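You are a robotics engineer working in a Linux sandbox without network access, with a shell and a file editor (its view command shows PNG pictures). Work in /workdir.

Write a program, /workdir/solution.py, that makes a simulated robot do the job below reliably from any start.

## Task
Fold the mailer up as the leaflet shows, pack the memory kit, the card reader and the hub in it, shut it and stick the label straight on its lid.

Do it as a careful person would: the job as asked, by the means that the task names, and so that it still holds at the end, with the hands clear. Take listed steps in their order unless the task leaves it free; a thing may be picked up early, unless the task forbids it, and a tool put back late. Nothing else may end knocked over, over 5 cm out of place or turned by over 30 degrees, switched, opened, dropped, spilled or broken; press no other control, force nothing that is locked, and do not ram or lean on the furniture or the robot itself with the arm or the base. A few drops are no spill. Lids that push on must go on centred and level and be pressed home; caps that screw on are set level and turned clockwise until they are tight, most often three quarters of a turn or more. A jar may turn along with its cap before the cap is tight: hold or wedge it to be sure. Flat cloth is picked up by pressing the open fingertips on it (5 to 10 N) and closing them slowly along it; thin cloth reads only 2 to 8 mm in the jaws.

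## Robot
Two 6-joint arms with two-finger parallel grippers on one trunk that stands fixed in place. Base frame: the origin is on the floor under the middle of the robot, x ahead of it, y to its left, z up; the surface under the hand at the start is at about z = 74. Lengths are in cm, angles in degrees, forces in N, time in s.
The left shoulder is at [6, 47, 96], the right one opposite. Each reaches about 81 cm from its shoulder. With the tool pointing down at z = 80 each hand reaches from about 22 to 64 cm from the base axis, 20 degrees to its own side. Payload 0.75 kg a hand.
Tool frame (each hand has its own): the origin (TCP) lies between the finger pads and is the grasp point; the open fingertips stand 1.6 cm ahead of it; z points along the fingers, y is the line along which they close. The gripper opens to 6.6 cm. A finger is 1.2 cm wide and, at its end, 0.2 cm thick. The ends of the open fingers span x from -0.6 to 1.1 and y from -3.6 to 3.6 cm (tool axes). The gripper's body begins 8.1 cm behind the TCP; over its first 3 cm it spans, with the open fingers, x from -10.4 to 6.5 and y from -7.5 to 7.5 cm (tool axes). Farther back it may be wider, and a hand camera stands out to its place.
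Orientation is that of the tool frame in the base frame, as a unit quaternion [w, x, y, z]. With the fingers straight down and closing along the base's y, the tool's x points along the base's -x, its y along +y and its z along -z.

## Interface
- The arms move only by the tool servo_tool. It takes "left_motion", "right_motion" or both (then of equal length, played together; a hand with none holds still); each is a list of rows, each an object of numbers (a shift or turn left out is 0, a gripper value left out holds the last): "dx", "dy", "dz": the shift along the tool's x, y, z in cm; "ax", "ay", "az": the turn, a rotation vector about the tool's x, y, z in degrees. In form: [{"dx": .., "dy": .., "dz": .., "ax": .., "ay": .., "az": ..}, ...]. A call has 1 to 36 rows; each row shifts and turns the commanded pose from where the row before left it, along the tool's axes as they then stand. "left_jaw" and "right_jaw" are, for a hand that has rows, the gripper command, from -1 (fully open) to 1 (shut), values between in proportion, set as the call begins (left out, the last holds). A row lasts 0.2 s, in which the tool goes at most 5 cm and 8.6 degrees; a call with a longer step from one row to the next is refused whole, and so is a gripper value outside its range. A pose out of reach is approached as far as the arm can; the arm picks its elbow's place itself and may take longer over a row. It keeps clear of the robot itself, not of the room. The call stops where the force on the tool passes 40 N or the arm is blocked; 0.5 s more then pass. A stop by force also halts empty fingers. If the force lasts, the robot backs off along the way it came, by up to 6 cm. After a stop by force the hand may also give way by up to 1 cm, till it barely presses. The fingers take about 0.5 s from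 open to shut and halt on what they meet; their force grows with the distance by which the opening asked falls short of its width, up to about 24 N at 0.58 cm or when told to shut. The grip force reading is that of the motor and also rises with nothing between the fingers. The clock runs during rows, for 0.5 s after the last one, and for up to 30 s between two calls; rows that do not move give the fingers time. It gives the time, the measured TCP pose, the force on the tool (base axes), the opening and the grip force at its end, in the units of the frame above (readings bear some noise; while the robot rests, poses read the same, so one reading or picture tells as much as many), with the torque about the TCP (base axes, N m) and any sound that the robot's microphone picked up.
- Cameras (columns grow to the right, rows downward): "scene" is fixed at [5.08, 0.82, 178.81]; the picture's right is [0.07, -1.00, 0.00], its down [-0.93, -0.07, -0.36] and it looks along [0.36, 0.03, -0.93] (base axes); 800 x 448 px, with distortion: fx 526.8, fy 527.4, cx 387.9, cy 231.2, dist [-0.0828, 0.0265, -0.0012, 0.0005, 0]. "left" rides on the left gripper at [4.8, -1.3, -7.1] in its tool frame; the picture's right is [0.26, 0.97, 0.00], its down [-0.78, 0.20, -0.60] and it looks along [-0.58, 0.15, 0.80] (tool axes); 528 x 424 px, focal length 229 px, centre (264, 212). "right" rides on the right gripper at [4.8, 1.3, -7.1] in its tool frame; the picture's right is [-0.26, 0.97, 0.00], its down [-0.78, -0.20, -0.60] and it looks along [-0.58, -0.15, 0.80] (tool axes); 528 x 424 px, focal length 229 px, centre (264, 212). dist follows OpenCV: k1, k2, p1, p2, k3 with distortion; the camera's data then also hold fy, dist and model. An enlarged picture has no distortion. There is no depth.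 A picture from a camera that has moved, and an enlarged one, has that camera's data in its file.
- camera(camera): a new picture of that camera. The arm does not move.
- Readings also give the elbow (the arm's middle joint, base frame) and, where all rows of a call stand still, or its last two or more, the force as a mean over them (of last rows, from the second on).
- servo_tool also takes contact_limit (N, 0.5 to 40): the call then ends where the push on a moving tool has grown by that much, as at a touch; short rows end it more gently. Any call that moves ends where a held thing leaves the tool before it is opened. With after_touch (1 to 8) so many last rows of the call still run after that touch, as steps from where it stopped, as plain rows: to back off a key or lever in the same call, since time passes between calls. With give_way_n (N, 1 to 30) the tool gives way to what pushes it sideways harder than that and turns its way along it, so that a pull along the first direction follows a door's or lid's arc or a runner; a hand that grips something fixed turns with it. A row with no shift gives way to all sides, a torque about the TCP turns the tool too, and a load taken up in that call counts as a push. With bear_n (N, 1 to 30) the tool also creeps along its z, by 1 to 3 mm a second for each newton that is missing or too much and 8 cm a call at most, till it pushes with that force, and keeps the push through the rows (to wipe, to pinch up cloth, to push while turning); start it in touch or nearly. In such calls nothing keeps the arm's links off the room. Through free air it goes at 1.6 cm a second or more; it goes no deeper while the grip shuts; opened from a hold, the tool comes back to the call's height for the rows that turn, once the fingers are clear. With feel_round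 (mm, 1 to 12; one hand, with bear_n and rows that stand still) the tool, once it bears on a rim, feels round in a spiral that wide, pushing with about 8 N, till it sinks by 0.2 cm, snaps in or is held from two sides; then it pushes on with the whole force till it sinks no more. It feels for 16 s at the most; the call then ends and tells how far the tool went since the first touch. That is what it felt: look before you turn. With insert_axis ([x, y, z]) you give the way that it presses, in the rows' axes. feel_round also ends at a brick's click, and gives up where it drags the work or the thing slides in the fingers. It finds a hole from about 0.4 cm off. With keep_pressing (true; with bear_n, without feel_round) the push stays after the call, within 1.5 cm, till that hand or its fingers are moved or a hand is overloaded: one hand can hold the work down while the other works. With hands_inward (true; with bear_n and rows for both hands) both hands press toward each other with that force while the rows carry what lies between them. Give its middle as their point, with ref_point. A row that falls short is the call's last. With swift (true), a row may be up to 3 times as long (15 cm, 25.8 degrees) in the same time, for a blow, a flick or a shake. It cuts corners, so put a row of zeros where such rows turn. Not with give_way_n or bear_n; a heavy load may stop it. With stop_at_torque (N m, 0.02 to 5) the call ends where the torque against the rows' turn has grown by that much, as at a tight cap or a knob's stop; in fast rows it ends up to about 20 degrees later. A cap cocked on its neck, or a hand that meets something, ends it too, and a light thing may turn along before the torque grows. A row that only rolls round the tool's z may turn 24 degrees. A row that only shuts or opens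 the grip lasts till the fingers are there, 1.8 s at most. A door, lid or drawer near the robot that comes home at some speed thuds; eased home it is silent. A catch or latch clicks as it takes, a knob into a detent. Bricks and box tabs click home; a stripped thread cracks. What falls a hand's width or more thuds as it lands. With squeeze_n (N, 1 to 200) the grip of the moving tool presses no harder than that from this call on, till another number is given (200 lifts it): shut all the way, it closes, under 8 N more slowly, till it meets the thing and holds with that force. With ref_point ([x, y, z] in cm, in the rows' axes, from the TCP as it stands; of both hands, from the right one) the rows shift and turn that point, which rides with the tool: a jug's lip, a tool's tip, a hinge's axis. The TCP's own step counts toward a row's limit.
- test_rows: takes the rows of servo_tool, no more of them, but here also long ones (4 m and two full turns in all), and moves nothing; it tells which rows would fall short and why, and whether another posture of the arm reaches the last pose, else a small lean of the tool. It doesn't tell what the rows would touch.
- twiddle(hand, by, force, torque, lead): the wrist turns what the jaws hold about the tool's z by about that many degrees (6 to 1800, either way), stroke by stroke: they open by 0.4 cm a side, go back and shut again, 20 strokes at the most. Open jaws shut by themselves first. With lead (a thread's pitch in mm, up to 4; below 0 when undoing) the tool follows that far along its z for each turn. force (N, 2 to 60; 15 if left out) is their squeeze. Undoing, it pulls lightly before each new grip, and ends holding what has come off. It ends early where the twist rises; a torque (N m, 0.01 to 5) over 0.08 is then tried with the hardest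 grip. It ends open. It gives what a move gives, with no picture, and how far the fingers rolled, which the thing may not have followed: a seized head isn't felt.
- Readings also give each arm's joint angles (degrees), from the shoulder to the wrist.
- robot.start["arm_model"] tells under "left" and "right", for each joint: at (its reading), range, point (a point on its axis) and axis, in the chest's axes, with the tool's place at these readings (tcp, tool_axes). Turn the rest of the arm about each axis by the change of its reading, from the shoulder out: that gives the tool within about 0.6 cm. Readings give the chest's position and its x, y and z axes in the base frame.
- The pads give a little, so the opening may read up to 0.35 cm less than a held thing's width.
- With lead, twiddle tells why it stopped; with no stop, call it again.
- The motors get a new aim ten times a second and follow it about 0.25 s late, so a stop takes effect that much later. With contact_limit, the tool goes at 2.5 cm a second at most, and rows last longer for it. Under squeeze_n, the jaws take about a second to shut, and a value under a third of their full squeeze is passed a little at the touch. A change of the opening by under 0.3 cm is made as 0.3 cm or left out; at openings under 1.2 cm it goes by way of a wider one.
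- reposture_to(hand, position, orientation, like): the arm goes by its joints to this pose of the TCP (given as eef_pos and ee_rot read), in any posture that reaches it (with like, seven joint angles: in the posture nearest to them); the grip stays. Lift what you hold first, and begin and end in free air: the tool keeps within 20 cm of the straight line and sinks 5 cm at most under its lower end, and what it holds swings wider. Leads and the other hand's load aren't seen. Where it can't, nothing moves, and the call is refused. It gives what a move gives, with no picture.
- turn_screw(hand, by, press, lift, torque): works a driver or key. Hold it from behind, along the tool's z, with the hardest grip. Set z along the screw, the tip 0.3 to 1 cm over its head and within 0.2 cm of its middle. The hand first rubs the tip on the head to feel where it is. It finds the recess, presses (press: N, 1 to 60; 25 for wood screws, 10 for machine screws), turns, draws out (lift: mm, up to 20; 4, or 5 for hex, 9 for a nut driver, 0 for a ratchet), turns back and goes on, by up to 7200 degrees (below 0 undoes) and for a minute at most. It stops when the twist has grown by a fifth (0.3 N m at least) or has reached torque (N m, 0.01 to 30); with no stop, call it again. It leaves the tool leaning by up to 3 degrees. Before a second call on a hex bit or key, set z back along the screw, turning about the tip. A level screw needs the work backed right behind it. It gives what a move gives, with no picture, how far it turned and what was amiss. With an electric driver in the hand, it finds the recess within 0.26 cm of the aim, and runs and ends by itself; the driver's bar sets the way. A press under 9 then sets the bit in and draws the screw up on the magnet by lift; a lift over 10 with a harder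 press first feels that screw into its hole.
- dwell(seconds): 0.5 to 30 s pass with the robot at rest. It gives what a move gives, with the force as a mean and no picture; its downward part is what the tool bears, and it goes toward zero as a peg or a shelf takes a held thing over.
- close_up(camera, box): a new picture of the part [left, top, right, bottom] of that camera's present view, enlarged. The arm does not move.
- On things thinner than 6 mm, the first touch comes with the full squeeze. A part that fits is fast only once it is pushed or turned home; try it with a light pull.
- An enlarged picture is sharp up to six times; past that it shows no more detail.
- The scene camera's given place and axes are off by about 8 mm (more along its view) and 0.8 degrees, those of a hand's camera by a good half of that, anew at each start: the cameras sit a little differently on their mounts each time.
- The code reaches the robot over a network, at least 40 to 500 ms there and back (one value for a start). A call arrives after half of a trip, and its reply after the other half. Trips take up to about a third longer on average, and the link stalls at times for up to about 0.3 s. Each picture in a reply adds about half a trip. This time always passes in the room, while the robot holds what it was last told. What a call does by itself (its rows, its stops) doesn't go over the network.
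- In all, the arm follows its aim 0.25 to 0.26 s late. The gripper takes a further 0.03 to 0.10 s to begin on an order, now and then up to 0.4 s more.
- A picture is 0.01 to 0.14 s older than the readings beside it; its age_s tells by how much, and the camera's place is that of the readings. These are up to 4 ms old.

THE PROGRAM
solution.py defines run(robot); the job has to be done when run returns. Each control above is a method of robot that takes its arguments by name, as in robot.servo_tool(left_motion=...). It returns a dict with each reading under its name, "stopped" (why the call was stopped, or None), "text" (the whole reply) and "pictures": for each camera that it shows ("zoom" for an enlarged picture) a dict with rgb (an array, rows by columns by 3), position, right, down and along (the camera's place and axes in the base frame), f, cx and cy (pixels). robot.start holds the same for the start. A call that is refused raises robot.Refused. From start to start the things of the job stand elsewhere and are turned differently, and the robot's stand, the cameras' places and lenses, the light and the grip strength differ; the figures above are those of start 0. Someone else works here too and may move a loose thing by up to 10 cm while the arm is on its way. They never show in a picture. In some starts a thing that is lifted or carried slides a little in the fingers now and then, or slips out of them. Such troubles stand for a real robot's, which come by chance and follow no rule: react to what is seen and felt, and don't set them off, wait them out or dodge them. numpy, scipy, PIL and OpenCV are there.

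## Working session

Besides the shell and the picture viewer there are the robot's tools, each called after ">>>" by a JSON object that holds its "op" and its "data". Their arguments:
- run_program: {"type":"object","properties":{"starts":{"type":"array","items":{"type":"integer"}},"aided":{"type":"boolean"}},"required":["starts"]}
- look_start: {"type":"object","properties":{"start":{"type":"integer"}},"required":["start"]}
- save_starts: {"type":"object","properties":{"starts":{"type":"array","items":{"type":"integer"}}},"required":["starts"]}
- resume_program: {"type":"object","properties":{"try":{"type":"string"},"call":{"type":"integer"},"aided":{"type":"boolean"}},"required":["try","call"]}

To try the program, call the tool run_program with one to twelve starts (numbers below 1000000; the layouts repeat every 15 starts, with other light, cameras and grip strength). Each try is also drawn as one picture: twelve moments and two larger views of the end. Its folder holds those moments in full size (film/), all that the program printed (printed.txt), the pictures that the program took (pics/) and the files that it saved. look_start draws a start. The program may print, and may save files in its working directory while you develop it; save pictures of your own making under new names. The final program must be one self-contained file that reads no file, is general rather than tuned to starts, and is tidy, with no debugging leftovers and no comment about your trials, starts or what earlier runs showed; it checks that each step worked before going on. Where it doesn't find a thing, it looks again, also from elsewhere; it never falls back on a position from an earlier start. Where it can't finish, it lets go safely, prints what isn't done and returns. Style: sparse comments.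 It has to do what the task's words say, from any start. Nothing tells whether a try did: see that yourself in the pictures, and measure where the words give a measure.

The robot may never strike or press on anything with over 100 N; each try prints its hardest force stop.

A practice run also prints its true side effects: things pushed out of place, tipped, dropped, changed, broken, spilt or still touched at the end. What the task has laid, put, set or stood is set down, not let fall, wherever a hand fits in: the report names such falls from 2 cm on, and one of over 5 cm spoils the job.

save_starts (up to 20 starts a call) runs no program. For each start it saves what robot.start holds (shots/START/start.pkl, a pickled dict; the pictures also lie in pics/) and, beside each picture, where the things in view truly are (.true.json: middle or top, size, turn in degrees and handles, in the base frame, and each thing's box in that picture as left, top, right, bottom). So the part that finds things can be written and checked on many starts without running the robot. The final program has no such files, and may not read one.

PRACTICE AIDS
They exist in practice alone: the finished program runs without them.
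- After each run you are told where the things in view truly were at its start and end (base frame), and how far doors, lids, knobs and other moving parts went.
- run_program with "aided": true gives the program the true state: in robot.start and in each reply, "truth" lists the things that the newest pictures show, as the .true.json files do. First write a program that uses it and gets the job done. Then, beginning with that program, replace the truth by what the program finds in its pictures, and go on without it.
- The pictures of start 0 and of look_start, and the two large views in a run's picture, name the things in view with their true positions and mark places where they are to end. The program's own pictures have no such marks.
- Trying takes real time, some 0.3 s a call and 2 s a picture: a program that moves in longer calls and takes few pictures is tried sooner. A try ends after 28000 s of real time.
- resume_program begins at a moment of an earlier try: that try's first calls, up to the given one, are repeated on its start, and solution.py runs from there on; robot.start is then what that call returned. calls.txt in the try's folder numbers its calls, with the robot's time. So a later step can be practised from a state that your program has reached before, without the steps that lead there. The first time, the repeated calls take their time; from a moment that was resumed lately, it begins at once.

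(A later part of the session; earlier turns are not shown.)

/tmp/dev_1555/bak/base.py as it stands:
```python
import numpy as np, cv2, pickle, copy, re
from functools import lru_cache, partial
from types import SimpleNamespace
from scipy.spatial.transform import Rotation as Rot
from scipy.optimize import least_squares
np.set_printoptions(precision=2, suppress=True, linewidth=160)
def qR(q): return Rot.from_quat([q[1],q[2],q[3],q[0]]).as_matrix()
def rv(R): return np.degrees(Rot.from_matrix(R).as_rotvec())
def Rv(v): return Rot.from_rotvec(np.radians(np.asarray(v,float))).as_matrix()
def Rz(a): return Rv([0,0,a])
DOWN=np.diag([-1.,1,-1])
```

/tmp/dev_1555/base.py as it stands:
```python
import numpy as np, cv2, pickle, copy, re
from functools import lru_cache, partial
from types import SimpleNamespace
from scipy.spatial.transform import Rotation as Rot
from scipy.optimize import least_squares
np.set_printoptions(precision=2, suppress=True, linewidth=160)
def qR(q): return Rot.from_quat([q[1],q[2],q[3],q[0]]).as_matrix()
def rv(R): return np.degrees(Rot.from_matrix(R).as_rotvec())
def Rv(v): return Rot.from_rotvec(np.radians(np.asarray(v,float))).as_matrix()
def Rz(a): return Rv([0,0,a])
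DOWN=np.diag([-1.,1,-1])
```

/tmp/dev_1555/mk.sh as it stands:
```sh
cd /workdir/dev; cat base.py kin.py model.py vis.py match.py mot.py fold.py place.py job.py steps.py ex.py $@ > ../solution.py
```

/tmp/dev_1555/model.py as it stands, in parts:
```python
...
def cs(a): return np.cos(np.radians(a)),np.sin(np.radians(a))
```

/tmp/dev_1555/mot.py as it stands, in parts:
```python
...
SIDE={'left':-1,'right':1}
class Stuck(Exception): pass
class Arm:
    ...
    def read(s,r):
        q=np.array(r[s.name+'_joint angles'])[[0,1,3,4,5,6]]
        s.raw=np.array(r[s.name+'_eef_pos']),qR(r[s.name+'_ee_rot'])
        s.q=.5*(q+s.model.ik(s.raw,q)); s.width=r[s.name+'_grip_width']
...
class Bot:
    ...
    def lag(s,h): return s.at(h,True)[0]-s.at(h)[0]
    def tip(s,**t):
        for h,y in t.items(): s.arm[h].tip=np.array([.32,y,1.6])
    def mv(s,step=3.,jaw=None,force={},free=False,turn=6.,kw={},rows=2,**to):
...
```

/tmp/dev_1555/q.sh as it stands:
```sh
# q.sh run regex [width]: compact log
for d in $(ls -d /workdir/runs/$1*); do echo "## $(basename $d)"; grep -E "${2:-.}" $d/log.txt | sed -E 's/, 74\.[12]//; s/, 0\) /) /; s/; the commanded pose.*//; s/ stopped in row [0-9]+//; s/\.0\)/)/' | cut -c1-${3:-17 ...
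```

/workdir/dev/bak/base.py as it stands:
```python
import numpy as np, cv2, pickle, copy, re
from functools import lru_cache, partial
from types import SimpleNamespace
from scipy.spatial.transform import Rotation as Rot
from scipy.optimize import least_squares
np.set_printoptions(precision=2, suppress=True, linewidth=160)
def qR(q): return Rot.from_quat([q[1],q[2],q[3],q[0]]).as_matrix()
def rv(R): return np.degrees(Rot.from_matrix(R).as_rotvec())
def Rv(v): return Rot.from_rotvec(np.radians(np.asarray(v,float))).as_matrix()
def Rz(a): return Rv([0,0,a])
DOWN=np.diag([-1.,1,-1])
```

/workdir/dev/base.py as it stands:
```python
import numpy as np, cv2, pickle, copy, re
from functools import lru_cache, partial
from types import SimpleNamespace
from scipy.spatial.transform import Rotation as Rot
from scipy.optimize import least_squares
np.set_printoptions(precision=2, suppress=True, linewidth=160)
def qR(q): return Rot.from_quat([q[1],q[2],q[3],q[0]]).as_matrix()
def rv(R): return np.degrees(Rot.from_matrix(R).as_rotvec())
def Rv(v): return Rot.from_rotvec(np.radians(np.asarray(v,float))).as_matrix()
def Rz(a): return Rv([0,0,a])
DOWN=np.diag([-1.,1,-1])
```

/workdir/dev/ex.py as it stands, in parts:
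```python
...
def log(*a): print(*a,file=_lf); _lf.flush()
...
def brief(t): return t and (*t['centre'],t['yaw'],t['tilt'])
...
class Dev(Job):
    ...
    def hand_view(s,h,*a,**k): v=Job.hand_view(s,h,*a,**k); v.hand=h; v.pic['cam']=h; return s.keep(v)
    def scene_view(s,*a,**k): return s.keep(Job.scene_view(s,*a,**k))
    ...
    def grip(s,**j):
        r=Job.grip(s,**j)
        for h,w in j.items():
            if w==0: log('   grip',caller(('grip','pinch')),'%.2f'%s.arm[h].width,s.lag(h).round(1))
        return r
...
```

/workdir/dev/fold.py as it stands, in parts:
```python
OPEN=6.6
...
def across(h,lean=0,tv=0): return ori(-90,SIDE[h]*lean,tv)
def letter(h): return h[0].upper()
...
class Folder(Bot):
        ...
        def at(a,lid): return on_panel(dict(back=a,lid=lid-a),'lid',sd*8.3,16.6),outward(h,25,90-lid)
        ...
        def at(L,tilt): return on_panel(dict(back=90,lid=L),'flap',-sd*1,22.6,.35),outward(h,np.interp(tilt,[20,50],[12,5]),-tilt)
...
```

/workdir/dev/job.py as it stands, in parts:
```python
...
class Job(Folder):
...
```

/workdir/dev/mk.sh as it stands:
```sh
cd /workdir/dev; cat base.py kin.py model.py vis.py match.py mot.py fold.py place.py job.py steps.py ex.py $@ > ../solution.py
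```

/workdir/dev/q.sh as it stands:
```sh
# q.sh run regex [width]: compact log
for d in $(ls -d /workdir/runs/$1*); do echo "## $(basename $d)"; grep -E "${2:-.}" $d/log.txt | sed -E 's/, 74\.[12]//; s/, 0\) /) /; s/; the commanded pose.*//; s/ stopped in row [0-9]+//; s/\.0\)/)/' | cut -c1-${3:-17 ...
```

```bash
cd /workdir/dev; sh q.sh 115 . 220 | sed -E 's/\| l.* r\[/| r[/'
```

```text
## 115_start153
resume 106_start153 16 0.9
== 16 [8] locking the right side wall call 467 t929
   seat left other width 6.56 lag [ 0.04 -0.19  0.23]
    . roll_side 164 (31.4, 9.9, -89) outerR=90 topR=47 innerR=38 earBR=92 topL=95 innerL=86 | r[ 7.7 -0.3  7.3][-0.2 -0.3 -0.4][-2  6  7]
    . roll_side 181 (31.4, 9.9, -89) outerR=87 topR=86 innerR=34 earBR=89 | r[ 7.7 -0.9  6.2][-0.  -0.9 -1.1][-1  2  6]
    . roll_side 200 (31.4, 9.9, -89) topR=93 innerR=39 earFR=90 | r[ 7.4 -0.9  5.7][-0.1 -0.9 -1. ][ 5 -2  6]
    . roll_side 220 (31.4, 9.9, -89) topR=98 innerR=44 | r[ 7.1 -1.   5.1][-0.2 -1.  -0.8][ 8 -3  6]
    . roll_side 235 (31.4, 9.9, -89) innerR=49 | r[ 7.  -0.8  4.6][-0.2 -0.8 -0.4][12 -5  6]
    . roll_side 244 (31.4, 9.9, -89) innerR=56 | r[ 6.9 -0.6  4. ][-0.2 -0.6 -0.2][ 9 -4  4]
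    . roll_side 252 (31.4, 9.9, -89) innerR=63 | r[ 7.  -0.4  2.9][-0.2 -0.4  0. ][ 9 -5  5]
    . roll_side 261 (31.4, 9.9, -89) topR=92 innerR=72 | r[ 7.3 -0.3  2.8][-0.4 -0.3  0.4][-10   2   3]
    . roll_side 270 (31.4, 9.9, -89) topR=84 innerR=83 | r[ 7.8 -0.4  2.8][-0.6 -0.4  0.8][-9  2  5]
    . lock_tabs (31.4, 9.9, -89) | r[ 7.7 -0.4  2.8][-0.7 -0.4  0.9][-8  1  4]
   grip lock_tabs 1.73 [-0.7 -0.4  0.9]
    . lock_tabs (31.4, 9.9, -89) topR=70 innerR=106 | r[ 8.5 -0.4  2.8][-0.4 -0.4  0.5][-12   4   1]
    . lock_tabs (31.5, 9.9, -89) topR=75 | r[ 8.7 -0.2  2.6][-0.3 -0.2  1.1][14 -7 22]
    . lock_tabs (31.4, 9.9, -89) | r[ 8.5 -0.2  2.5][-0.4 -0.2  0.2][-13   6  -4]
  !! 504 lock_tabs heard: click, click
    . lock_tabs (31.4, 9.8, -89) topR=81 innerR=99 | r[ 8.8 -0.3  2.4][-0.2 -0.3  0.9][14 -8 25]
    . lock_tabs (31.4, 9.8, -89) | r[ 8.8 -0.3  2.5][0.  0.  0.1][ 7 -2 -3]
    . lock_tabs (31.4, 9.8, -89) | r[ 8.7 -0.2  2.6][-0.1  0.   0.2][ 0  0 -2]
    . lock_tabs (31.4, 9.8, -89) | r[8.8 0.7 9.1][-0.  -0.2 -0.3][ 1 -1 -4]
  check_side t1038 (31.3, 9.9, -89) d(0.2 -0.0 0.0) front=(89) back=(91) outerR=90 topR=82 innerR=98(92) earFR=90 earBR=90(86) topL=95(83)
STUCK more
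```

```bash
cd /workdir/dev; cat > cfg.py <<'E'
ORACLE=False; RESUME=['106_start153']; MORE=1; WATCH=('roll_side','mv:lock_tabs'); EVERY=99; PEEK=('scene',); ZOOM=lambda s,t:([8,0,5],22)
def pk(s,h,tag):
    P=s.robot; P.seen=set(); Job.scene_view(s,s.c+s.G@[SIDE[h]*8,0,5],16); Job.hand_view(s,h); n=letter(h)
    log('    .',tag,brief(P.things.get('mailer')),*['%s=%.0f%s'%(k+n,P.ang[k+n],'' if k+n in P.seen else '?') for k in('outer','top','inner','earF','earB')],'w%.2f'%s.arm[h].width,s.at(h,True)[0].round(1),s.lag(h).round(1),(s.G.T@s.r[h+'_force']).round(),s.clicks)
def raise_tent(s,h,a0,width):
    Job.raise_tent(s,h,a0,2.2); sd=SIDE[h]; pk(s,h,'tent'); R=across(h,48,-6); s.tip(**{h:-sd*1.1})
    s.mv(turn=4,force={h:(-sd*4,0,0)},**{h:((sd*9.3,0,5.5),R)}); pk(s,h,'lean')
    for F in(6,12,17,22):
        s.mv(rows=4,force={h:(-sd*6,0,-F)},**{h:((sd*9.2,0,4.6),R)}); pk(s,h,'F%d'%F)
    s.tip(**{h:sd*1.1})
Dev.raise_tent=raise_tent
E
sh mk.sh cfg.py
```

```text
(no output)
```

>>> {"op": "resume_program", "data": {"try": "runs/106_start153", "call": 517, "aided": true}}

```text
start 153: the program ran to its end; ended at 1176 s after 82 calls; force stops 0; side effects: none; picture: runs/116_start153/film.png
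truly, at the start (base frame, cm): mailer middle [35.4, 11.3, 74.1], turned -87.0 degrees; memory kit middle [45.4, 42.0, 75.2], turned 82.0 degrees; mailer inside top [35.8, 11.3, 74.3], turned -87.0 degrees; card reader middle [52.9, 40.9, 75.2], turned 82.0 degrees; hub middle [60.5, 39.9, 75.2], turned 82.0 degrees; label middle [32.9, -32.3, 81.5], turned -95.0 degrees; mailer left inner wall middle [34.5, 31.0, 74.1], turned to 0.0 degrees (shut 90.0, open 0.0); mailer left wall top middle [34.6, 27.5, 74.1], turned to 0.0 degrees (shut 90.0, open 0.0); mailer right front ear middle [27.4, -0.4, 74.1], turned to -0.0 degrees (shut 90.0, open 0.0); mailer left outer wall middle [34.8, 23.9, 74.1], turned to -0.0 degrees (shut 90.0, open 0.0); mailer left front ear middle [26.3, 22.3, 74.1], turned to -0.0 degrees (shut 90.0, open 0.0); mailer right outer wall middle [35.9, -1.3, 74.1], turned to -0.0 degrees (shut 90.0, open 0.0); mailer right wall top middle [36.1, -4.8, 74.1], turned to 0.0 degrees (shut 90.0, open 0.0); mailer right inner wall middle [36.2, -8.4, 74.1], turned to 0.0 degrees (shut 90.0, open 0.0); mailer front wall middle [26.7, 10.9, 74.1], turned to 0.0 degrees (shut 90.0, open 0.0); mailer left back ear middle [43.3, 23.1, 74.1], turned to 0.0 degrees (shut 90.0, open 0.0)
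truly, at the end (base frame, cm): mailer middle [35.2, 10.7, 74.2], turned -90.0 degrees; memory kit middle [45.4, 42.0, 75.2], turned 82.0 degrees; mailer inside top [35.6, 10.7, 74.3], turned -90.0 degrees; hub middle [60.5, 39.9, 75.2], turned 82.0 degrees; label middle [32.9, -32.3, 81.5], turned -95.0 degrees; mailer right wall top middle [35.0, -2.6, 79.6], turned to 42.6 degrees (shut 90.0, open 0.0); mailer left wall top middle [35.2, 19.7, 80.6], turned to 94.9 degrees (shut 90.0, open 0.0); mailer right inner wall middle [35.1, 0.5, 80.8], turned to 70.6 degrees (shut 90.0, open 0.0); mailer left lid wing middle [43.4, 21.2, 85.1], turned to -0.4 degrees (shut 90.0, open 0.0); mailer right lid wing middle [43.3, 0.0, 85.1], turned to -0.1 degrees (shut 90.0, open 0.0); mailer left outer wall middle [35.2, 20.1, 77.4], turned to 89.6 degrees (shut 90.0, open 0.0); mailer left front ear middle [32.3, 19.7, 77.2], turned to 89.5 degrees (shut 90.0, open 0.0); mailer left inner wall middle [35.2, 19.4, 77.4], turned to 84.9 degrees (shut 90.0, open 0.0); mailer right outer wall middle [35.1, -0.6, 76.7], turned to 51.7 degrees (shut 90.0, open 0.0); mailer left back ear middle [38.2, 19.7, 77.2], turned to 89.5 degrees (shut 90.0, open 0.0); mailer right front ear middle [32.1, 1.7, 77.2], turned to 89.1 degrees (shut 90.0, open 0.0)
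truly, parts that move: mailer left inner wall turns from 90 (shut) to 0 (open) degrees: 0 at the start, 0 to 85.9 on the way, 84.9 at the end; mailer left wall top turns from 90 (shut) to 0 (open) degrees: 0 at the start, 0 to 94.9 on the way, 94.9 at the end; mailer right front ear turns from 90 (shut) to 0 (open) degrees: -0 at the start, -0 to 91.1 on the way, 89.1 at the end; mailer left outer wall turns from 90 (shut) to 0 (open) degrees: -0 at the start, -0 to 90.1 on the way, 89.6 at the end; mailer left front ear turns from 90 (shut) to 0 (open) degrees: -0 at the start, -0 to 90.1 on the way, 89.5 at the end; mailer right outer wall turns from 90 (shut) to 0 (open) degrees: -0 at the start, -0 to 90.1 on the way, 51.7 at the end; mailer right wall top turns from 90 (shut) to 0 (open) degrees: 0 at the start, 0 to 67.4 on the way, 42.6 at the end; mailer right inner wall turns from 90 (shut) to 0 (open) degrees: 0 at the start, 0 to 113.4 on the way, 70.6 at the end
```

```bash
cd /workdir/dev; sh q.sh 116 . 220 | sed -E 's/\| l.* r\[/| r[/'
```

```text
## 116_start153
resume 106_start153 17 1.1
== 17 [8] locking the right side wall call 517 t1036
   move x=36.0 y=10.0 yaw=-88.5 > x=36.0 y=10.0 yaw=-90.0
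   grip carry 0.24 [-0.1 -0.1 -0.2]
  position t1073 (35.3, 10.0, -90) d(0.2 -0.0 0.4) topR=41(63) innerR=68(50) topL=94(83) innerL=86(95)
   seat left other width 6.60 lag [ 0.13 -0.04 -0.19]
    . tent (35.3, 10.9, -90) outerR=83 topR=43 innerR=69 earFR=91 earBR=89 w2.21 [ 9.1 -0.3  5.7] [-0.4 -0.3  0.2] [-8.  6.  0.] 0
    . lean (35.3, 10.9, -90) outerR=86 topR=43 innerR=69 earFR=91 earBR=89 w2.21 [ 8.7 -0.5  5.9] [-0.6 -0.5  0.4] [-2.  2.  3.] 0
    . F6 (35.4, 11.0, -90) outerR=86 topR=54 innerR=86 earFR=89 earBR=89 w2.11 [ 8.5 -0.4  4.8] [-0.7 -0.4  0.2] [ 5. -1.  9.] 0
    . F12 (35.4, 11.0, -90) outerR=86 topR=54 innerR=87 earFR=89 earBR=89 w2.07 [ 8.5 -0.4  4.8] [-0.7 -0.4  0.2] [ 6. -3. 13.] 0
    . F17 (35.4, 11.0, -90) outerR=86 topR=54 innerR=87 earFR=89 earBR=89 w2.07 [ 8.5 -0.4  4.8] [-0.7 -0.4  0.2] [ 4. -1. 19.] 0
    . F22 (35.4, 11.0, -90) outerR=86 topR=54 innerR=86 earFR=89 earBR=89 w2.07 [ 8.5 -0.4  4.8] [-0.7 -0.4  0.2] [ 9. -3. 23.] 0
    . roll_side 200 (35.3, 10.9, -90) outerR=88 topR=53 innerR=101 | r[ 7.1 -1.2  5.8][-0.4 -1.2 -0.9][ 5 -2  5]
    . roll_side 220 (35.3, 10.9, -90) topR=60 innerR=103 | r[ 6.9 -1.3  4.9][-0.4 -1.3 -1. ][ 7 -4  3]
    . roll_side 235 (35.3, 10.9, -90) | r[ 6.6 -1.2  4.4][-0.6 -1.2 -0.5][ 9 -5  2]
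    . roll_side 244 (35.3, 10.9, -90) innerR=106 | r[ 6.7 -0.9  3.8][-0.4 -0.9 -0.3][ 9 -5  2]
    . roll_side 252 (35.3, 10.9, -90) innerR=109 | r[ 6.8 -0.4  2.8][-0.3 -0.4 -0.1][10 -6  3]
    . roll_side 261 (35.3, 10.9, -90) topR=66 innerR=113 | r[ 7.4 -0.6  2. ][-0.4 -0.6 -0.4][-14   5  -2]
    . roll_side 270 (35.2, 10.8, -91) | r[ 7.5 -0.7  2. ][-0.9 -0.7  0. ][-17   7  -4]
    . lock_tabs (35.2, 10.6, -90) | r[ 7.6 -0.8  2. ][-0.8 -0.8  0. ][-12   3   0]
   grip lock_tabs 0.88 [-0.8 -0.8  0. ]
    . lock_tabs (35.2, 10.6, -90) | r[ 8.1 -0.7  2. ][0.  0.  0.1][11 -6  1]
    . lock_tabs (35.2, 10.6, -90) topR=61 innerR=101 | r[ 7.9 -0.7  2.1][-0.2  0.   0.1][ 9 -4  2]
    . lock_tabs (35.2, 10.6, -90) outerR=52 topR=43 innerR=71 | r[8.1 0.4 8.7][-0.  -0.  -0.3][ 1 -1 -5]
  check_side t1164 (35.2, 10.7, -90) d(0.1 0.0 -0.2) front=(90) back=(91) outerR=52 topR=43(61) innerR=71(51) earFR=89 earBR=89 topL=95(83) innerL=85(95)
STUCK more
```

```bash
cd /workdir/dev; cat > cfg.py <<'E'
ORACLE=False; RESUME=['106_start153']; MORE=1
def pk(s,h,tag):
    P=s.robot; P.seen=set(); Job.scene_view(s,s.c+s.G@[SIDE[h]*8,0,5],20); Job.hand_view(s,h); n=letter(h)
    log('    .',tag,brief(P.things.get('mailer')),*['%s=%.0f%s'%(k+n,P.ang[k+n],'' if k+n in P.seen else '?') for k in('outer','top','inner')],'w%.2f'%s.arm[h].width,s.at(h,True)[0].round(1),s.lag(h).round(1),(s.G.T@s.r[h+'_force']).round(),s.clicks)
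def lock_tabs(s,h):
    sd=SIDE[h]; s.grip(**{h:0}); s.tip(**{h:0}); p=s.at(h,True)[0]; pk(s,h,'pinch')
    def go(lean,push,dz,**k):
        s.mv(rows=4,turn=3,force={h:(0,0,-push)},**k,**{h:(p+[0,0,dz],across(h,lean,-10))}); pk(s,h,'lean %d push %d'%(lean,push))
    go(0,10,0); go(6,14,-.2); go(12,18,-.3); go(0,18,-.3); go(-8,18,-.3)
    go(8,5,0,jaw={h:0},kw=dict(squeeze_n=12)); go(8,18,-.5); go(14,18,-.7); go(0,18,-.7); go(-8,18,-.7)
    s.mv(force={h:(0,0,0)},kw=dict(squeeze_n=200),**{h:(s.at(h,True)[0],None)}); s.grip(**{h:3.6}); s.mv(free=True,**{h:(s.at(h)[0]+[0,1.2,7],None)})
    raise Stuck('x')
Dev.lock_tabs=lock_tabs
E
sh mk.sh cfg.py
```

```text
(no output)
```

>>> {"op": "resume_program", "data": {"try": "runs/106_start153", "call": 517, "aided": true}}

```text
start 153: the program ran to its end; ended at 1156 s after 69 calls; force stops 0; side effects: post mailer left roll is still touched; picture: runs/117_start153/film.png
truly, at the start (base frame, cm): mailer middle [35.4, 11.3, 74.1], turned -87.0 degrees; memory kit middle [45.4, 42.0, 75.2], turned 82.0 degrees; mailer inside top [35.8, 11.3, 74.3], turned -87.0 degrees; card reader middle [52.9, 40.9, 75.2], turned 82.0 degrees; hub middle [60.5, 39.9, 75.2], turned 82.0 degrees; label middle [32.9, -32.3, 81.5], turned -95.0 degrees; mailer left inner wall middle [34.5, 31.0, 74.1], turned to 0.0 degrees (shut 90.0, open 0.0); mailer left wall top middle [34.6, 27.5, 74.1], turned to 0.0 degrees (shut 90.0, open 0.0); mailer right front ear middle [27.4, -0.4, 74.1], turned to -0.0 degrees (shut 90.0, open 0.0); mailer left outer wall middle [34.8, 23.9, 74.1], turned to -0.0 degrees (shut 90.0, open 0.0); mailer left front ear middle [26.3, 22.3, 74.1], turned to -0.0 degrees (shut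 90.0, open 0.0); mailer right outer wall middle [35.9, -1.3, 74.1], turned to -0.0 degrees (shut 90.0, open 0.0); mailer right wall top middle [36.1, -4.8, 74.1], turned to 0.0 degrees (shut 90.0, open 0.0); mailer right inner wall middle [36.2, -8.4, 74.1], turned to 0.0 degrees (shut 90.0, open 0.0); mailer front wall middle [26.7, 10.9, 74.1], turned to 0.0 degrees (shut 90.0, open 0.0); mailer left back ear middle [43.3, 23.1, 74.1], turned to 0.0 degrees (shut 90.0, open 0.0)
truly, at the end (base frame, cm): mailer middle [35.2, 10.5, 74.2], turned -91.0 degrees; memory kit middle [45.4, 42.0, 75.2], turned 82.0 degrees; mailer inside top [35.6, 10.5, 74.3], turned -91.0 degrees; hub middle [60.5, 39.9, 75.2], turned 82.0 degrees; label middle [32.9, -32.3, 81.5], turned -95.0 degrees; mailer left wall top middle [35.4, 19.5, 80.6], turned to 95.0 degrees (shut 90.0, open 0.0); mailer right inner wall middle [35.1, 1.3, 80.7], turned to 72.0 degrees (shut 90.0, open 0.0); mailer right wall top middle [35.0, -2.0, 80.2], turned to 44.4 degrees (shut 90.0, open 0.0); mailer left outer wall middle [35.4, 19.8, 77.4], turned to 89.6 degrees (shut 90.0, open 0.0); mailer left inner wall middle [35.4, 19.1, 77.4], turned to 85.0 degrees (shut 90.0, open 0.0); mailer right outer wall middle [35.1, -0.5, 77.0], turned to 60.3 degrees (shut 90.0, open 0.0); mailer right back ear middle [38.1, 1.4, 77.3], turned to 88.9 degrees (shut 90.0, open 0.0); mailer right front ear middle [32.1, 1.5, 77.3], turned to 89.0 degrees (shut 90.0, open 0.0); mailer right lid wing middle [43.3, -0.3, 85.1], turned to -0.1 degrees (shut 90.0, open 0.0); mailer left lid wing middle [43.6, 20.9, 85.1], turned to -0.4 degrees (shut 90.0, open 0.0); mailer back wall middle [40.6, 10.4, 77.4],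 turned to 90.3 degrees (shut 90.0, open 0.0)
truly, parts that move: mailer left inner wall turns from 90 (shut) to 0 (open) degrees: 0 at the start, 0 to 85.9 on the way, 85 at the end; mailer left wall top turns from 90 (shut) to 0 (open) degrees: 0 at the start, 0 to 95 on the way, 95 at the end; mailer right front ear turns from 90 (shut) to 0 (open) degrees: -0 at the start, -0 to 91.5 on the way, 89 at the end; mailer left outer wall turns from 90 (shut) to 0 (open) degrees: -0 at the start, -0 to 89.9 on the way, 89.6 at the end; mailer left front ear turns from 90 (shut) to 0 (open) degrees: -0 at the start, -0 to 89.5 on the way, 89.5 at the end; mailer right outer wall turns from 90 (shut) to 0 (open) degrees: -0 at the start, -0 to 90.4 on the way, 60.3 at the end; mailer right wall top turns from 90 (shut) to 0 (open) degrees: 0 at the start, 0 to 76.7 on the way, 44.4 at the end; mailer right inner wall turns from 90 (shut) to 0 (open) degrees: 0 at the start, 0 to 113.7 on the way, 72 at the end
```

```bash
cd /workdir/dev; sh q.sh 117 . 220 | tail -n +6
```

```text
  position t1072 (35.3, 10.0, -90) d(0.2 -0.0 0.3) topR=41(62) innerR=68(49) topL=94(83) innerL=86(95)
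   seat left other width 6.60 lag [ 0.12  0.   -0.16]
   grip lock_tabs 0.88 [-0.6 -0.6 -0.2]
    . pinch (35.3, 10.4, -90) outerR=90 topR=66 innerR=114 w0.88 [ 8.4 -0.6  1.7] [-0.6 -0.6 -0.2] [-17.   7.  -0.] 0
    . lean 0 push 10 (35.3, 10.4, -90) outerR=90 topR=69 innerR=111 w0.82 [ 8.4 -0.6  1.8] [0.1 0.  0.1] [10. -5. 12.] 0
    . lean 6 push 14 (35.3, 10.4, -90) outerR=90 topR=67 innerR=113 w0.88 [ 8.4 -0.6  1.7] [ 0.1 -0.   0.2] [-10.   4.  12.] 0
    . lean 12 push 18 (35.3, 10.4, -90) outerR=90 topR=64 innerR=111 w1.43 [ 8.2 -0.6  1.7] [-0.2 -0.   0.3] [-16.   7.  14.] 0
    . lean 0 push 18 (35.3, 10.4, -90) outerR=90 topR=73 innerR=108 w0.82 [ 8.5 -0.5  1.5] [0.1 0.1 0.1] [10. -4. 20.] 0
    . lean -8 push 18 (35.3, 10.4, -90) outerR=90 topR=74 innerR=106 w0.95 [ 8.4 -0.5  1.5] [0.1 0.1 0.1] [16. -7. 19.] 0
    . lean 8 push 5 (35.3, 10.3, -90) outerR=90 topR=73 innerR=107 w1.09 [ 8.4 -0.6  1.3] [ 0.  -0.  -0.5] [-15.   8.  -0.] 0
    . lean 8 push 18 (35.3, 10.3, -90) outerR=90 topR=76 innerR=104 w1.12 [ 8.4 -0.6  0.8] [ 0.  -0.1 -0.4] [-9.  4. 15.] 0
    . lean 14 push 18 (35.2, 10.2, -90) outerR=90 topR=77 innerR=102 w1.80 [ 8.2 -0.8  0.7] [-0.2 -0.2 -0.3] [-19.   8.   6.] 0
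    . lean 0 push 18 (35.1, 10.2, -90) outerR=90 topR=73 innerR=106 w1.39 [ 8.3 -0.9  0.5] [-0.1 -0.4 -0.6] [ 5. -1. 14.] 0
    . lean -8 push 18 (35.1, 10.2, -90) outerR=90 topR=72 innerR=107 w1.60 [ 8.4 -0.9  0.6] [ 0.  -0.4 -0.4] [11. -5. 17.] 0
STUCK x
```

```bash
cd /workdir/dev; python - <<'E'
s=open('cfg.py').read()
a=s.index("    go(0,10,0)"); b=s.index("    s.mv(force={h:(0,0,0)},kw")
s=s[:a]+'''    go(10,16,-.2); go(0,18,-.3)
    p=s.at(h,True)[0]; D=6.9-p[2]
    for lean in(8,16,24,32,40):
        c,n=cs(lean); d=min(D,5.4*c); w=.96*c+d*n; q=(p[0]+sd*(w/2*c-d*n-.45),p[1],6.9-d*c-w/2*n)
        s.mv(rows=4,turn=3,jaw={h:0},kw=dict(squeeze_n=14),force={h:(0,0,-15)},**{h:(q,across(h,lean,-10))}); pk(s,h,'lean %d'%lean)
        if s.clicks>1: break
'''+s[b:]
open('cfg.py','w').write(s)
E
sh mk.sh cfg.py
```

```text
(no output)
```

>>> {"op": "resume_program", "data": {"try": "runs/106_start153", "call": 517, "aided": true}}

```text
start 153: the program ran to its end; ended at 1148 s after 61 calls; force stops 0; side effects: post mailer right side is still touched; post mailer left roll is still touched; picture: runs/118_start153/film.png
truly, at the start (base frame, cm): mailer middle [35.4, 11.3, 74.1], turned -87.0 degrees; memory kit middle [45.4, 42.0, 75.2], turned 82.0 degrees; mailer inside top [35.8, 11.3, 74.3], turned -87.0 degrees; card reader middle [52.9, 40.9, 75.2], turned 82.0 degrees; hub middle [60.5, 39.9, 75.2], turned 82.0 degrees; label middle [32.9, -32.3, 81.5], turned -95.0 degrees; mailer left inner wall middle [34.5, 31.0, 74.1], turned to 0.0 degrees (shut 90.0, open 0.0); mailer left wall top middle [34.6, 27.5, 74.1], turned to 0.0 degrees (shut 90.0, open 0.0); mailer right front ear middle [27.4, -0.4, 74.1], turned to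 -0.0 degrees (shut 90.0, open 0.0); mailer left outer wall middle [34.8, 23.9, 74.1], turned to -0.0 degrees (shut 90.0, open 0.0); mailer left front ear middle [26.3, 22.3, 74.1], turned to -0.0 degrees (shut 90.0, open 0.0); mailer right outer wall middle [35.9, -1.3, 74.1], turned to -0.0 degrees (shut 90.0, open 0.0); mailer right wall top middle [36.1, -4.8, 74.1], turned to 0.0 degrees (shut 90.0, open 0.0); mailer right inner wall middle [36.2, -8.4, 74.1], turned to 0.0 degrees (shut 90.0, open 0.0); mailer front wall middle [26.7, 10.9, 74.1], turned to 0.0 degrees (shut 90.0, open 0.0); mailer left back ear middle [43.3, 23.1, 74.1], turned to 0.0 degrees (shut 90.0, open 0.0)
truly, at the end (base frame, cm): mailer middle [35.5, 9.8, 75.1], turned -88.0 degrees; memory kit middle [45.4, 42.0, 75.2], turned 82.0 degrees; mailer inside top [35.9, 9.8, 75.2], turned -88.0 degrees; card reader middle [52.9, 40.9, 75.2], turned 82.0 degrees; hub middle [60.5, 39.9, 75.2], turned 82.0 degrees; label middle [32.9, -32.3, 81.5], turned -95.0 degrees; mailer left wall top middle [35.2, 19.4, 80.6], turned to 94.7 degrees (shut 90.0, open 0.0); mailer right wall top middle [35.7, 1.5, 82.5], turned to 70.2 degrees (shut 90.0, open 0.0); mailer left outer wall middle [35.2, 19.4, 77.4], turned to 90.1 degrees (shut 90.0, open 0.0); mailer left inner wall middle [35.2, 18.7, 77.4], turned to 85.6 degrees (shut 90.0, open 0.0); mailer right inner wall middle [35.7, 1.6, 79.4], turned to 108.8 degrees (shut 90.0, open 0.0); mailer right outer wall middle [35.7, 0.9, 79.2], turned to 90.4 degrees (shut 90.0, open 0.0); mailer left back ear middle [38.2, 19.2, 77.3], turned to 89.6 degrees (shut 90.0, open 0.0); mailer right back ear middle [38.7, 1.3, 79.0], turned to 90.0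 degrees (shut 90.0, open 0.0); mailer right front ear middle [32.8, 1.1, 79.0], turned to 90.5 degrees (shut 90.0, open 0.0); mailer right lid wing middle [44.0, 0.6, 87.0], turned to -0.2 degrees (shut 90.0, open 0.0)
truly, parts that move: mailer left inner wall turns from 90 (shut) to 0 (open) degrees: 0 at the start, 0 to 85.9 on the way, 85.6 at the end; mailer left wall top turns from 90 (shut) to 0 (open) degrees: 0 at the start, 0 to 94.9 on the way, 94.7 at the end; mailer right front ear turns from 90 (shut) to 0 (open) degrees: -0 at the start, -0 to 91 on the way, 90.5 at the end; mailer left outer wall turns from 90 (shut) to 0 (open) degrees: -0 at the start, -0 to 90.1 on the way, 90.1 at the end; mailer left front ear turns from 90 (shut) to 0 (open) degrees: -0 at the start, -0 to 89.7 on the way, 89.5 at the end; mailer right outer wall turns from 90 (shut) to 0 (open) degrees: -0 at the start, -0 to 90.4 on the way, 90.4 at the end; mailer right wall top turns from 90 (shut) to 0 (open) degrees: 0 at the start, 0 to 73.6 on the way, 70.2 at the end; mailer right inner wall turns from 90 (shut) to 0 (open) degrees: 0 at the start, 0 to 113.9 on the way, 108.8 at the end
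```

```bash
cd /workdir/dev; sh q.sh 118 . 220 | tail -n +6
```

```text
  position t1072 (35.3, 9.9, -90) d(0.1 0.1 -0.0) topR=41(60) innerR=68(51) topL=94(83) innerL=86(95)
   seat left other width 6.60 lag [ 0.08 -0.03 -0.16]
   grip lock_tabs 0.88 [-0.5 -0.5 -0.2]
    . pinch (35.3, 10.3, -91) outerR=90 topR=66 innerR=114 w0.88 [ 8.5 -0.5  1.7] [-0.5 -0.5 -0.2] [-18.   6.  -0.] 0
    . lean 10 push 16 (35.3, 10.2, -91) outerR=90 topR=63 innerR=114 w1.22 [ 8.4 -0.5  1.7] [-0.1 -0.   0.2] [-17.   8.  10.] 0
    . lean 0 push 18 (35.3, 10.2, -91) outerR=90 topR=70 innerR=110 w0.82 [ 8.5 -0.5  1.6] [0.1 0.  0.2] [ 9. -3. 20.] 0
    . lean 8 (35.3, 10.2, -91) outerR=90 topR=70 innerR=109 w1.09 [ 8.4 -0.5  1.4] [ 0.3 -0.  -0.2] [-11.   4.   9.] 0
    . lean 16 (35.3, 10.2, -91) outerR=90 topR=70 innerR=109 w1.84 [ 8.1 -0.5  1.3] [ 0.3 -0.  -0.3] [-10.   4.   9.] 0
    . lean 24 (35.3, 10.2, -91) outerR=90 topR=70 innerR=109 w2.72 [ 7.7 -0.6  1.2] [ 0.4 -0.1 -0.6] [-17.   8.   4.] 0
    . lean 32 (35.2, 10.1, -91) outerR=90 topR=70 innerR=109 w3.67 [ 7.5 -0.7  1.2] [ 0.5 -0.2 -1. ] [-14.   7.   1.] 0
    . lean 40 (35.2, 10.1, -90) outerR=90 topR=70 innerR=109 w4.42 [ 7.3 -0.8  1.6] [ 0.6 -0.3 -1. ] [-5.  3.  4.] 0
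  !! 577 lock_tabs (right hand): the held thing left the tool
STUCK x
```

```bash
cd /workdir/dev; python - <<'E'
s=open('cfg.py').read()
a=s.index("    go(10,16"); b=s.index("    raise Stuck")
s=s[:a]+'''    go(10,16,-.2); go(0,18,-.3)
    p=s.at(h,True)[0]+[sd*.45,0,0]; D=6.9-p[2]
    for lean in(0,12,24,36,45,55):
        c,n=cs(lean); w=.96*c+D*n+.4; s.tip(**{h:-sd*w/2})
        s.mv(rows=3,turn=4,jaw={h:w},force={h:(-sd*3,0,0)},**{h:(p,across(h,lean,-10))}); pk(s,h,'lean %d'%lean)
    for F in(8,15,22):
        s.mv(rows=4,force={h:(-sd*3,0,-F)},**{h:(p-[0,0,.6],None)}); pk(s,h,'F %d'%F)
        if s.clicks>1: break
    s.mv(force={h:(0,0,0)},**{h:(s.at(h,True)[0],None)}); s.mv(free=True,jaw={h:OPEN},**{h:(s.at(h)[0]+[sd*3,0,3],None)}); pk(s,h,'off')
'''+s[b:]
open('cfg.py','w').write(s)
E
sh mk.sh cfg.py
```

```text
(no output)
```

>>> {"op": "resume_program", "data": {"try": "runs/106_start153", "call": 517, "aided": true}}

```text
start 153: the program ran to its end; ended at 1157 s after 73 calls; force stops 0; side effects: post mailer left roll is still touched; picture: runs/119_start153/film.png
truly, at the start (base frame, cm): mailer middle [35.4, 11.3, 74.1], turned -87.0 degrees; memory kit middle [45.4, 42.0, 75.2], turned 82.0 degrees; mailer inside top [35.8, 11.3, 74.3], turned -87.0 degrees; card reader middle [52.9, 40.9, 75.2], turned 82.0 degrees; hub middle [60.5, 39.9, 75.2], turned 82.0 degrees; label middle [32.9, -32.3, 81.5], turned -95.0 degrees; mailer left inner wall middle [34.5, 31.0, 74.1], turned to 0.0 degrees (shut 90.0, open 0.0); mailer left wall top middle [34.6, 27.5, 74.1], turned to 0.0 degrees (shut 90.0, open 0.0); mailer right front ear middle [27.4, -0.4, 74.1], turned to -0.0 degrees (shut 90.0, open 0.0); mailer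 left outer wall middle [34.8, 23.9, 74.1], turned to -0.0 degrees (shut 90.0, open 0.0); mailer left front ear middle [26.3, 22.3, 74.1], turned to -0.0 degrees (shut 90.0, open 0.0); mailer right outer wall middle [35.9, -1.3, 74.1], turned to -0.0 degrees (shut 90.0, open 0.0); mailer right wall top middle [36.1, -4.8, 74.1], turned to 0.0 degrees (shut 90.0, open 0.0); mailer right inner wall middle [36.2, -8.4, 74.1], turned to 0.0 degrees (shut 90.0, open 0.0); mailer front wall middle [26.7, 10.9, 74.1], turned to 0.0 degrees (shut 90.0, open 0.0); mailer left back ear middle [43.3, 23.1, 74.1], turned to 0.0 degrees (shut 90.0, open 0.0)
truly, at the end (base frame, cm): mailer middle [35.5, 10.7, 74.1], turned -90.0 degrees; memory kit middle [45.4, 42.0, 75.2], turned 82.0 degrees; mailer inside top [35.9, 10.7, 74.3], turned -90.0 degrees; hub middle [60.5, 39.9, 75.2], turned 82.0 degrees; label middle [32.9, -32.3, 81.5], turned -95.0 degrees; mailer left wall top middle [35.5, 19.7, 80.6], turned to 94.8 degrees (shut 90.0, open 0.0); mailer right wall top middle [35.6, -2.6, 79.6], turned to 42.2 degrees (shut 90.0, open 0.0); mailer right inner wall middle [35.6, 0.5, 80.8], turned to 70.6 degrees (shut 90.0, open 0.0); mailer right outer wall middle [35.6, -0.7, 76.7], turned to 51.8 degrees (shut 90.0, open 0.0); mailer left inner wall middle [35.5, 19.4, 77.4], turned to 85.1 degrees (shut 90.0, open 0.0); mailer left outer wall middle [35.4, 20.0, 77.4], turned to 89.7 degrees (shut 90.0, open 0.0); mailer right front ear middle [32.6, 1.6, 77.2], turned to 88.3 degrees (shut 90.0, open 0.0); mailer right back ear middle [38.5, 1.7, 77.2], turned to 88.3 degrees (shut 90.0, open 0.0); mailer left lid wing middle [43.6, 21.3, 85.1], turned to -0.4 degrees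 (shut 90.0, open 0.0); mailer right lid wing middle [43.7, 0.1, 85.1], turned to -0.1 degrees (shut 90.0, open 0.0); mailer back wall middle [40.9, 10.7, 77.4], turned to 90.4 degrees (shut 90.0, open 0.0)
truly, parts that move: mailer left inner wall turns from 90 (shut) to 0 (open) degrees: 0 at the start, 0 to 85.9 on the way, 85.1 at the end; mailer left wall top turns from 90 (shut) to 0 (open) degrees: 0 at the start, 0 to 94.9 on the way, 94.8 at the end; mailer right front ear turns from 90 (shut) to 0 (open) degrees: -0 at the start, -0 to 91 on the way, 88.3 at the end; mailer left outer wall turns from 90 (shut) to 0 (open) degrees: -0 at the start, -0 to 90 on the way, 89.7 at the end; mailer left front ear turns from 90 (shut) to 0 (open) degrees: -0 at the start, -0 to 89.6 on the way, 89.5 at the end; mailer right outer wall turns from 90 (shut) to 0 (open) degrees: -0 at the start, -0 to 90.1 on the way, 51.8 at the end; mailer right wall top turns from 90 (shut) to 0 (open) degrees: 0 at the start, 0 to 69.1 on the way, 42.2 at the end; mailer right inner wall turns from 90 (shut) to 0 (open) degrees: 0 at the start, 0 to 113.9 on the way, 70.6 at the end
```

```bash
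cd /workdir/dev; sh q.sh 119 . 220 | tail -n +6
```

```text
  position t1073 (35.3, 9.9, -90) d(0.2 -0.0 0.6) topR=41(63) innerR=68(51) topL=94(83) innerL=86(95)
   seat left other width 6.60 lag [ 0.11 -0.01 -0.13]
   grip lock_tabs 0.88 [-0.8 -0.6 -0.1]
    . pinch (35.4, 10.5, -90) outerR=90 topR=67 innerR=113 w0.88 [ 8.1 -0.6  1.9] [-0.8 -0.6 -0.1] [-15.   5.  -0.] 0
    . lean 10 push 16 (35.4, 10.5, -90) outerR=90 topR=64 innerR=114 w1.16 [ 8.1 -0.7  1.8] [-0.1 -0.   0.2] [-15.   7.  11.] 0
    . lean 0 push 18 (35.4, 10.5, -90) outerR=90 topR=69 innerR=111 w0.82 [ 8.2 -0.6  1.8] [0.1 0.1 0.2] [ 9. -4. 21.] 0
    . lean 0 (35.4, 10.5, 74.3, -90.0, 1) outerR=90 topR=66 innerR=110 w1.39 [ 8.6 -1.2  1. ] [-0.  -0.6 -0.8] [11. -5.  0.] 0
    . lean 12 (35.4, 10.5, 74.3, -90.0, 1) outerR=89 topR=62 innerR=104 w2.45 [ 8.6 -1.1  1.2] [-0.  -0.5 -0.5] [-9.  5. -5.] 0
    . lean 24 (35.4, 10.6, -90.0, 1) outerR=88 topR=57 innerR=97 w3.43 [ 8.6 -0.9  1.4] [-0.1 -0.3 -0.4] [-7.  5.  0.] 0
    . lean 36 (35.5, 10.6, -90) outerR=87 topR=53 innerR=92 w4.05 [ 8.7 -0.8  1.4] [ 0.  -0.2 -0.4] [-5.  6. -6.] 0
    . lean 45 (35.5, 10.6, -90) outerR=86 topR=50 innerR=84 w4.73 [ 8.6 -0.7  1.7] [-0.1 -0.1 -0.1] [-2.  3. -2.] 0
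    . lean 55 (35.5, 10.7, -90) outerR=84 topR=47 innerR=81 w5.00 [ 8.7 -0.7  1.7] [ 0.  -0.1 -0.1] [2. 1. 3.] 0
    . F 8 (35.5, 10.7, -90) outerR=85 topR=46 innerR=89 w5.30 [ 8.6 -0.8  0.9] [-0.1 -0.2 -0.3] [ 3. -3.  7.] 0
    . F 15 (35.5, 10.7, -90) outerR=85 topR=48 innerR=88 w5.27 [ 8.4 -0.8  0.8] [-0.2 -0.3 -0.4] [ 2. -1. 12.] 0
    . F 22 (35.5, 10.7, -90) outerR=85 topR=50 innerR=86 w5.30 [ 8.4 -0.9  0.7] [-0.2 -0.3 -0.5] [ 0. -1. 18.] 0
    . off (35.5, 10.7, -90) outerR=52 topR=42 innerR=71 w6.60 [11.5 -0.9  3.4] [ 0.  -0.  -0.3] [-6.  3. -6.] 0
STUCK x
```

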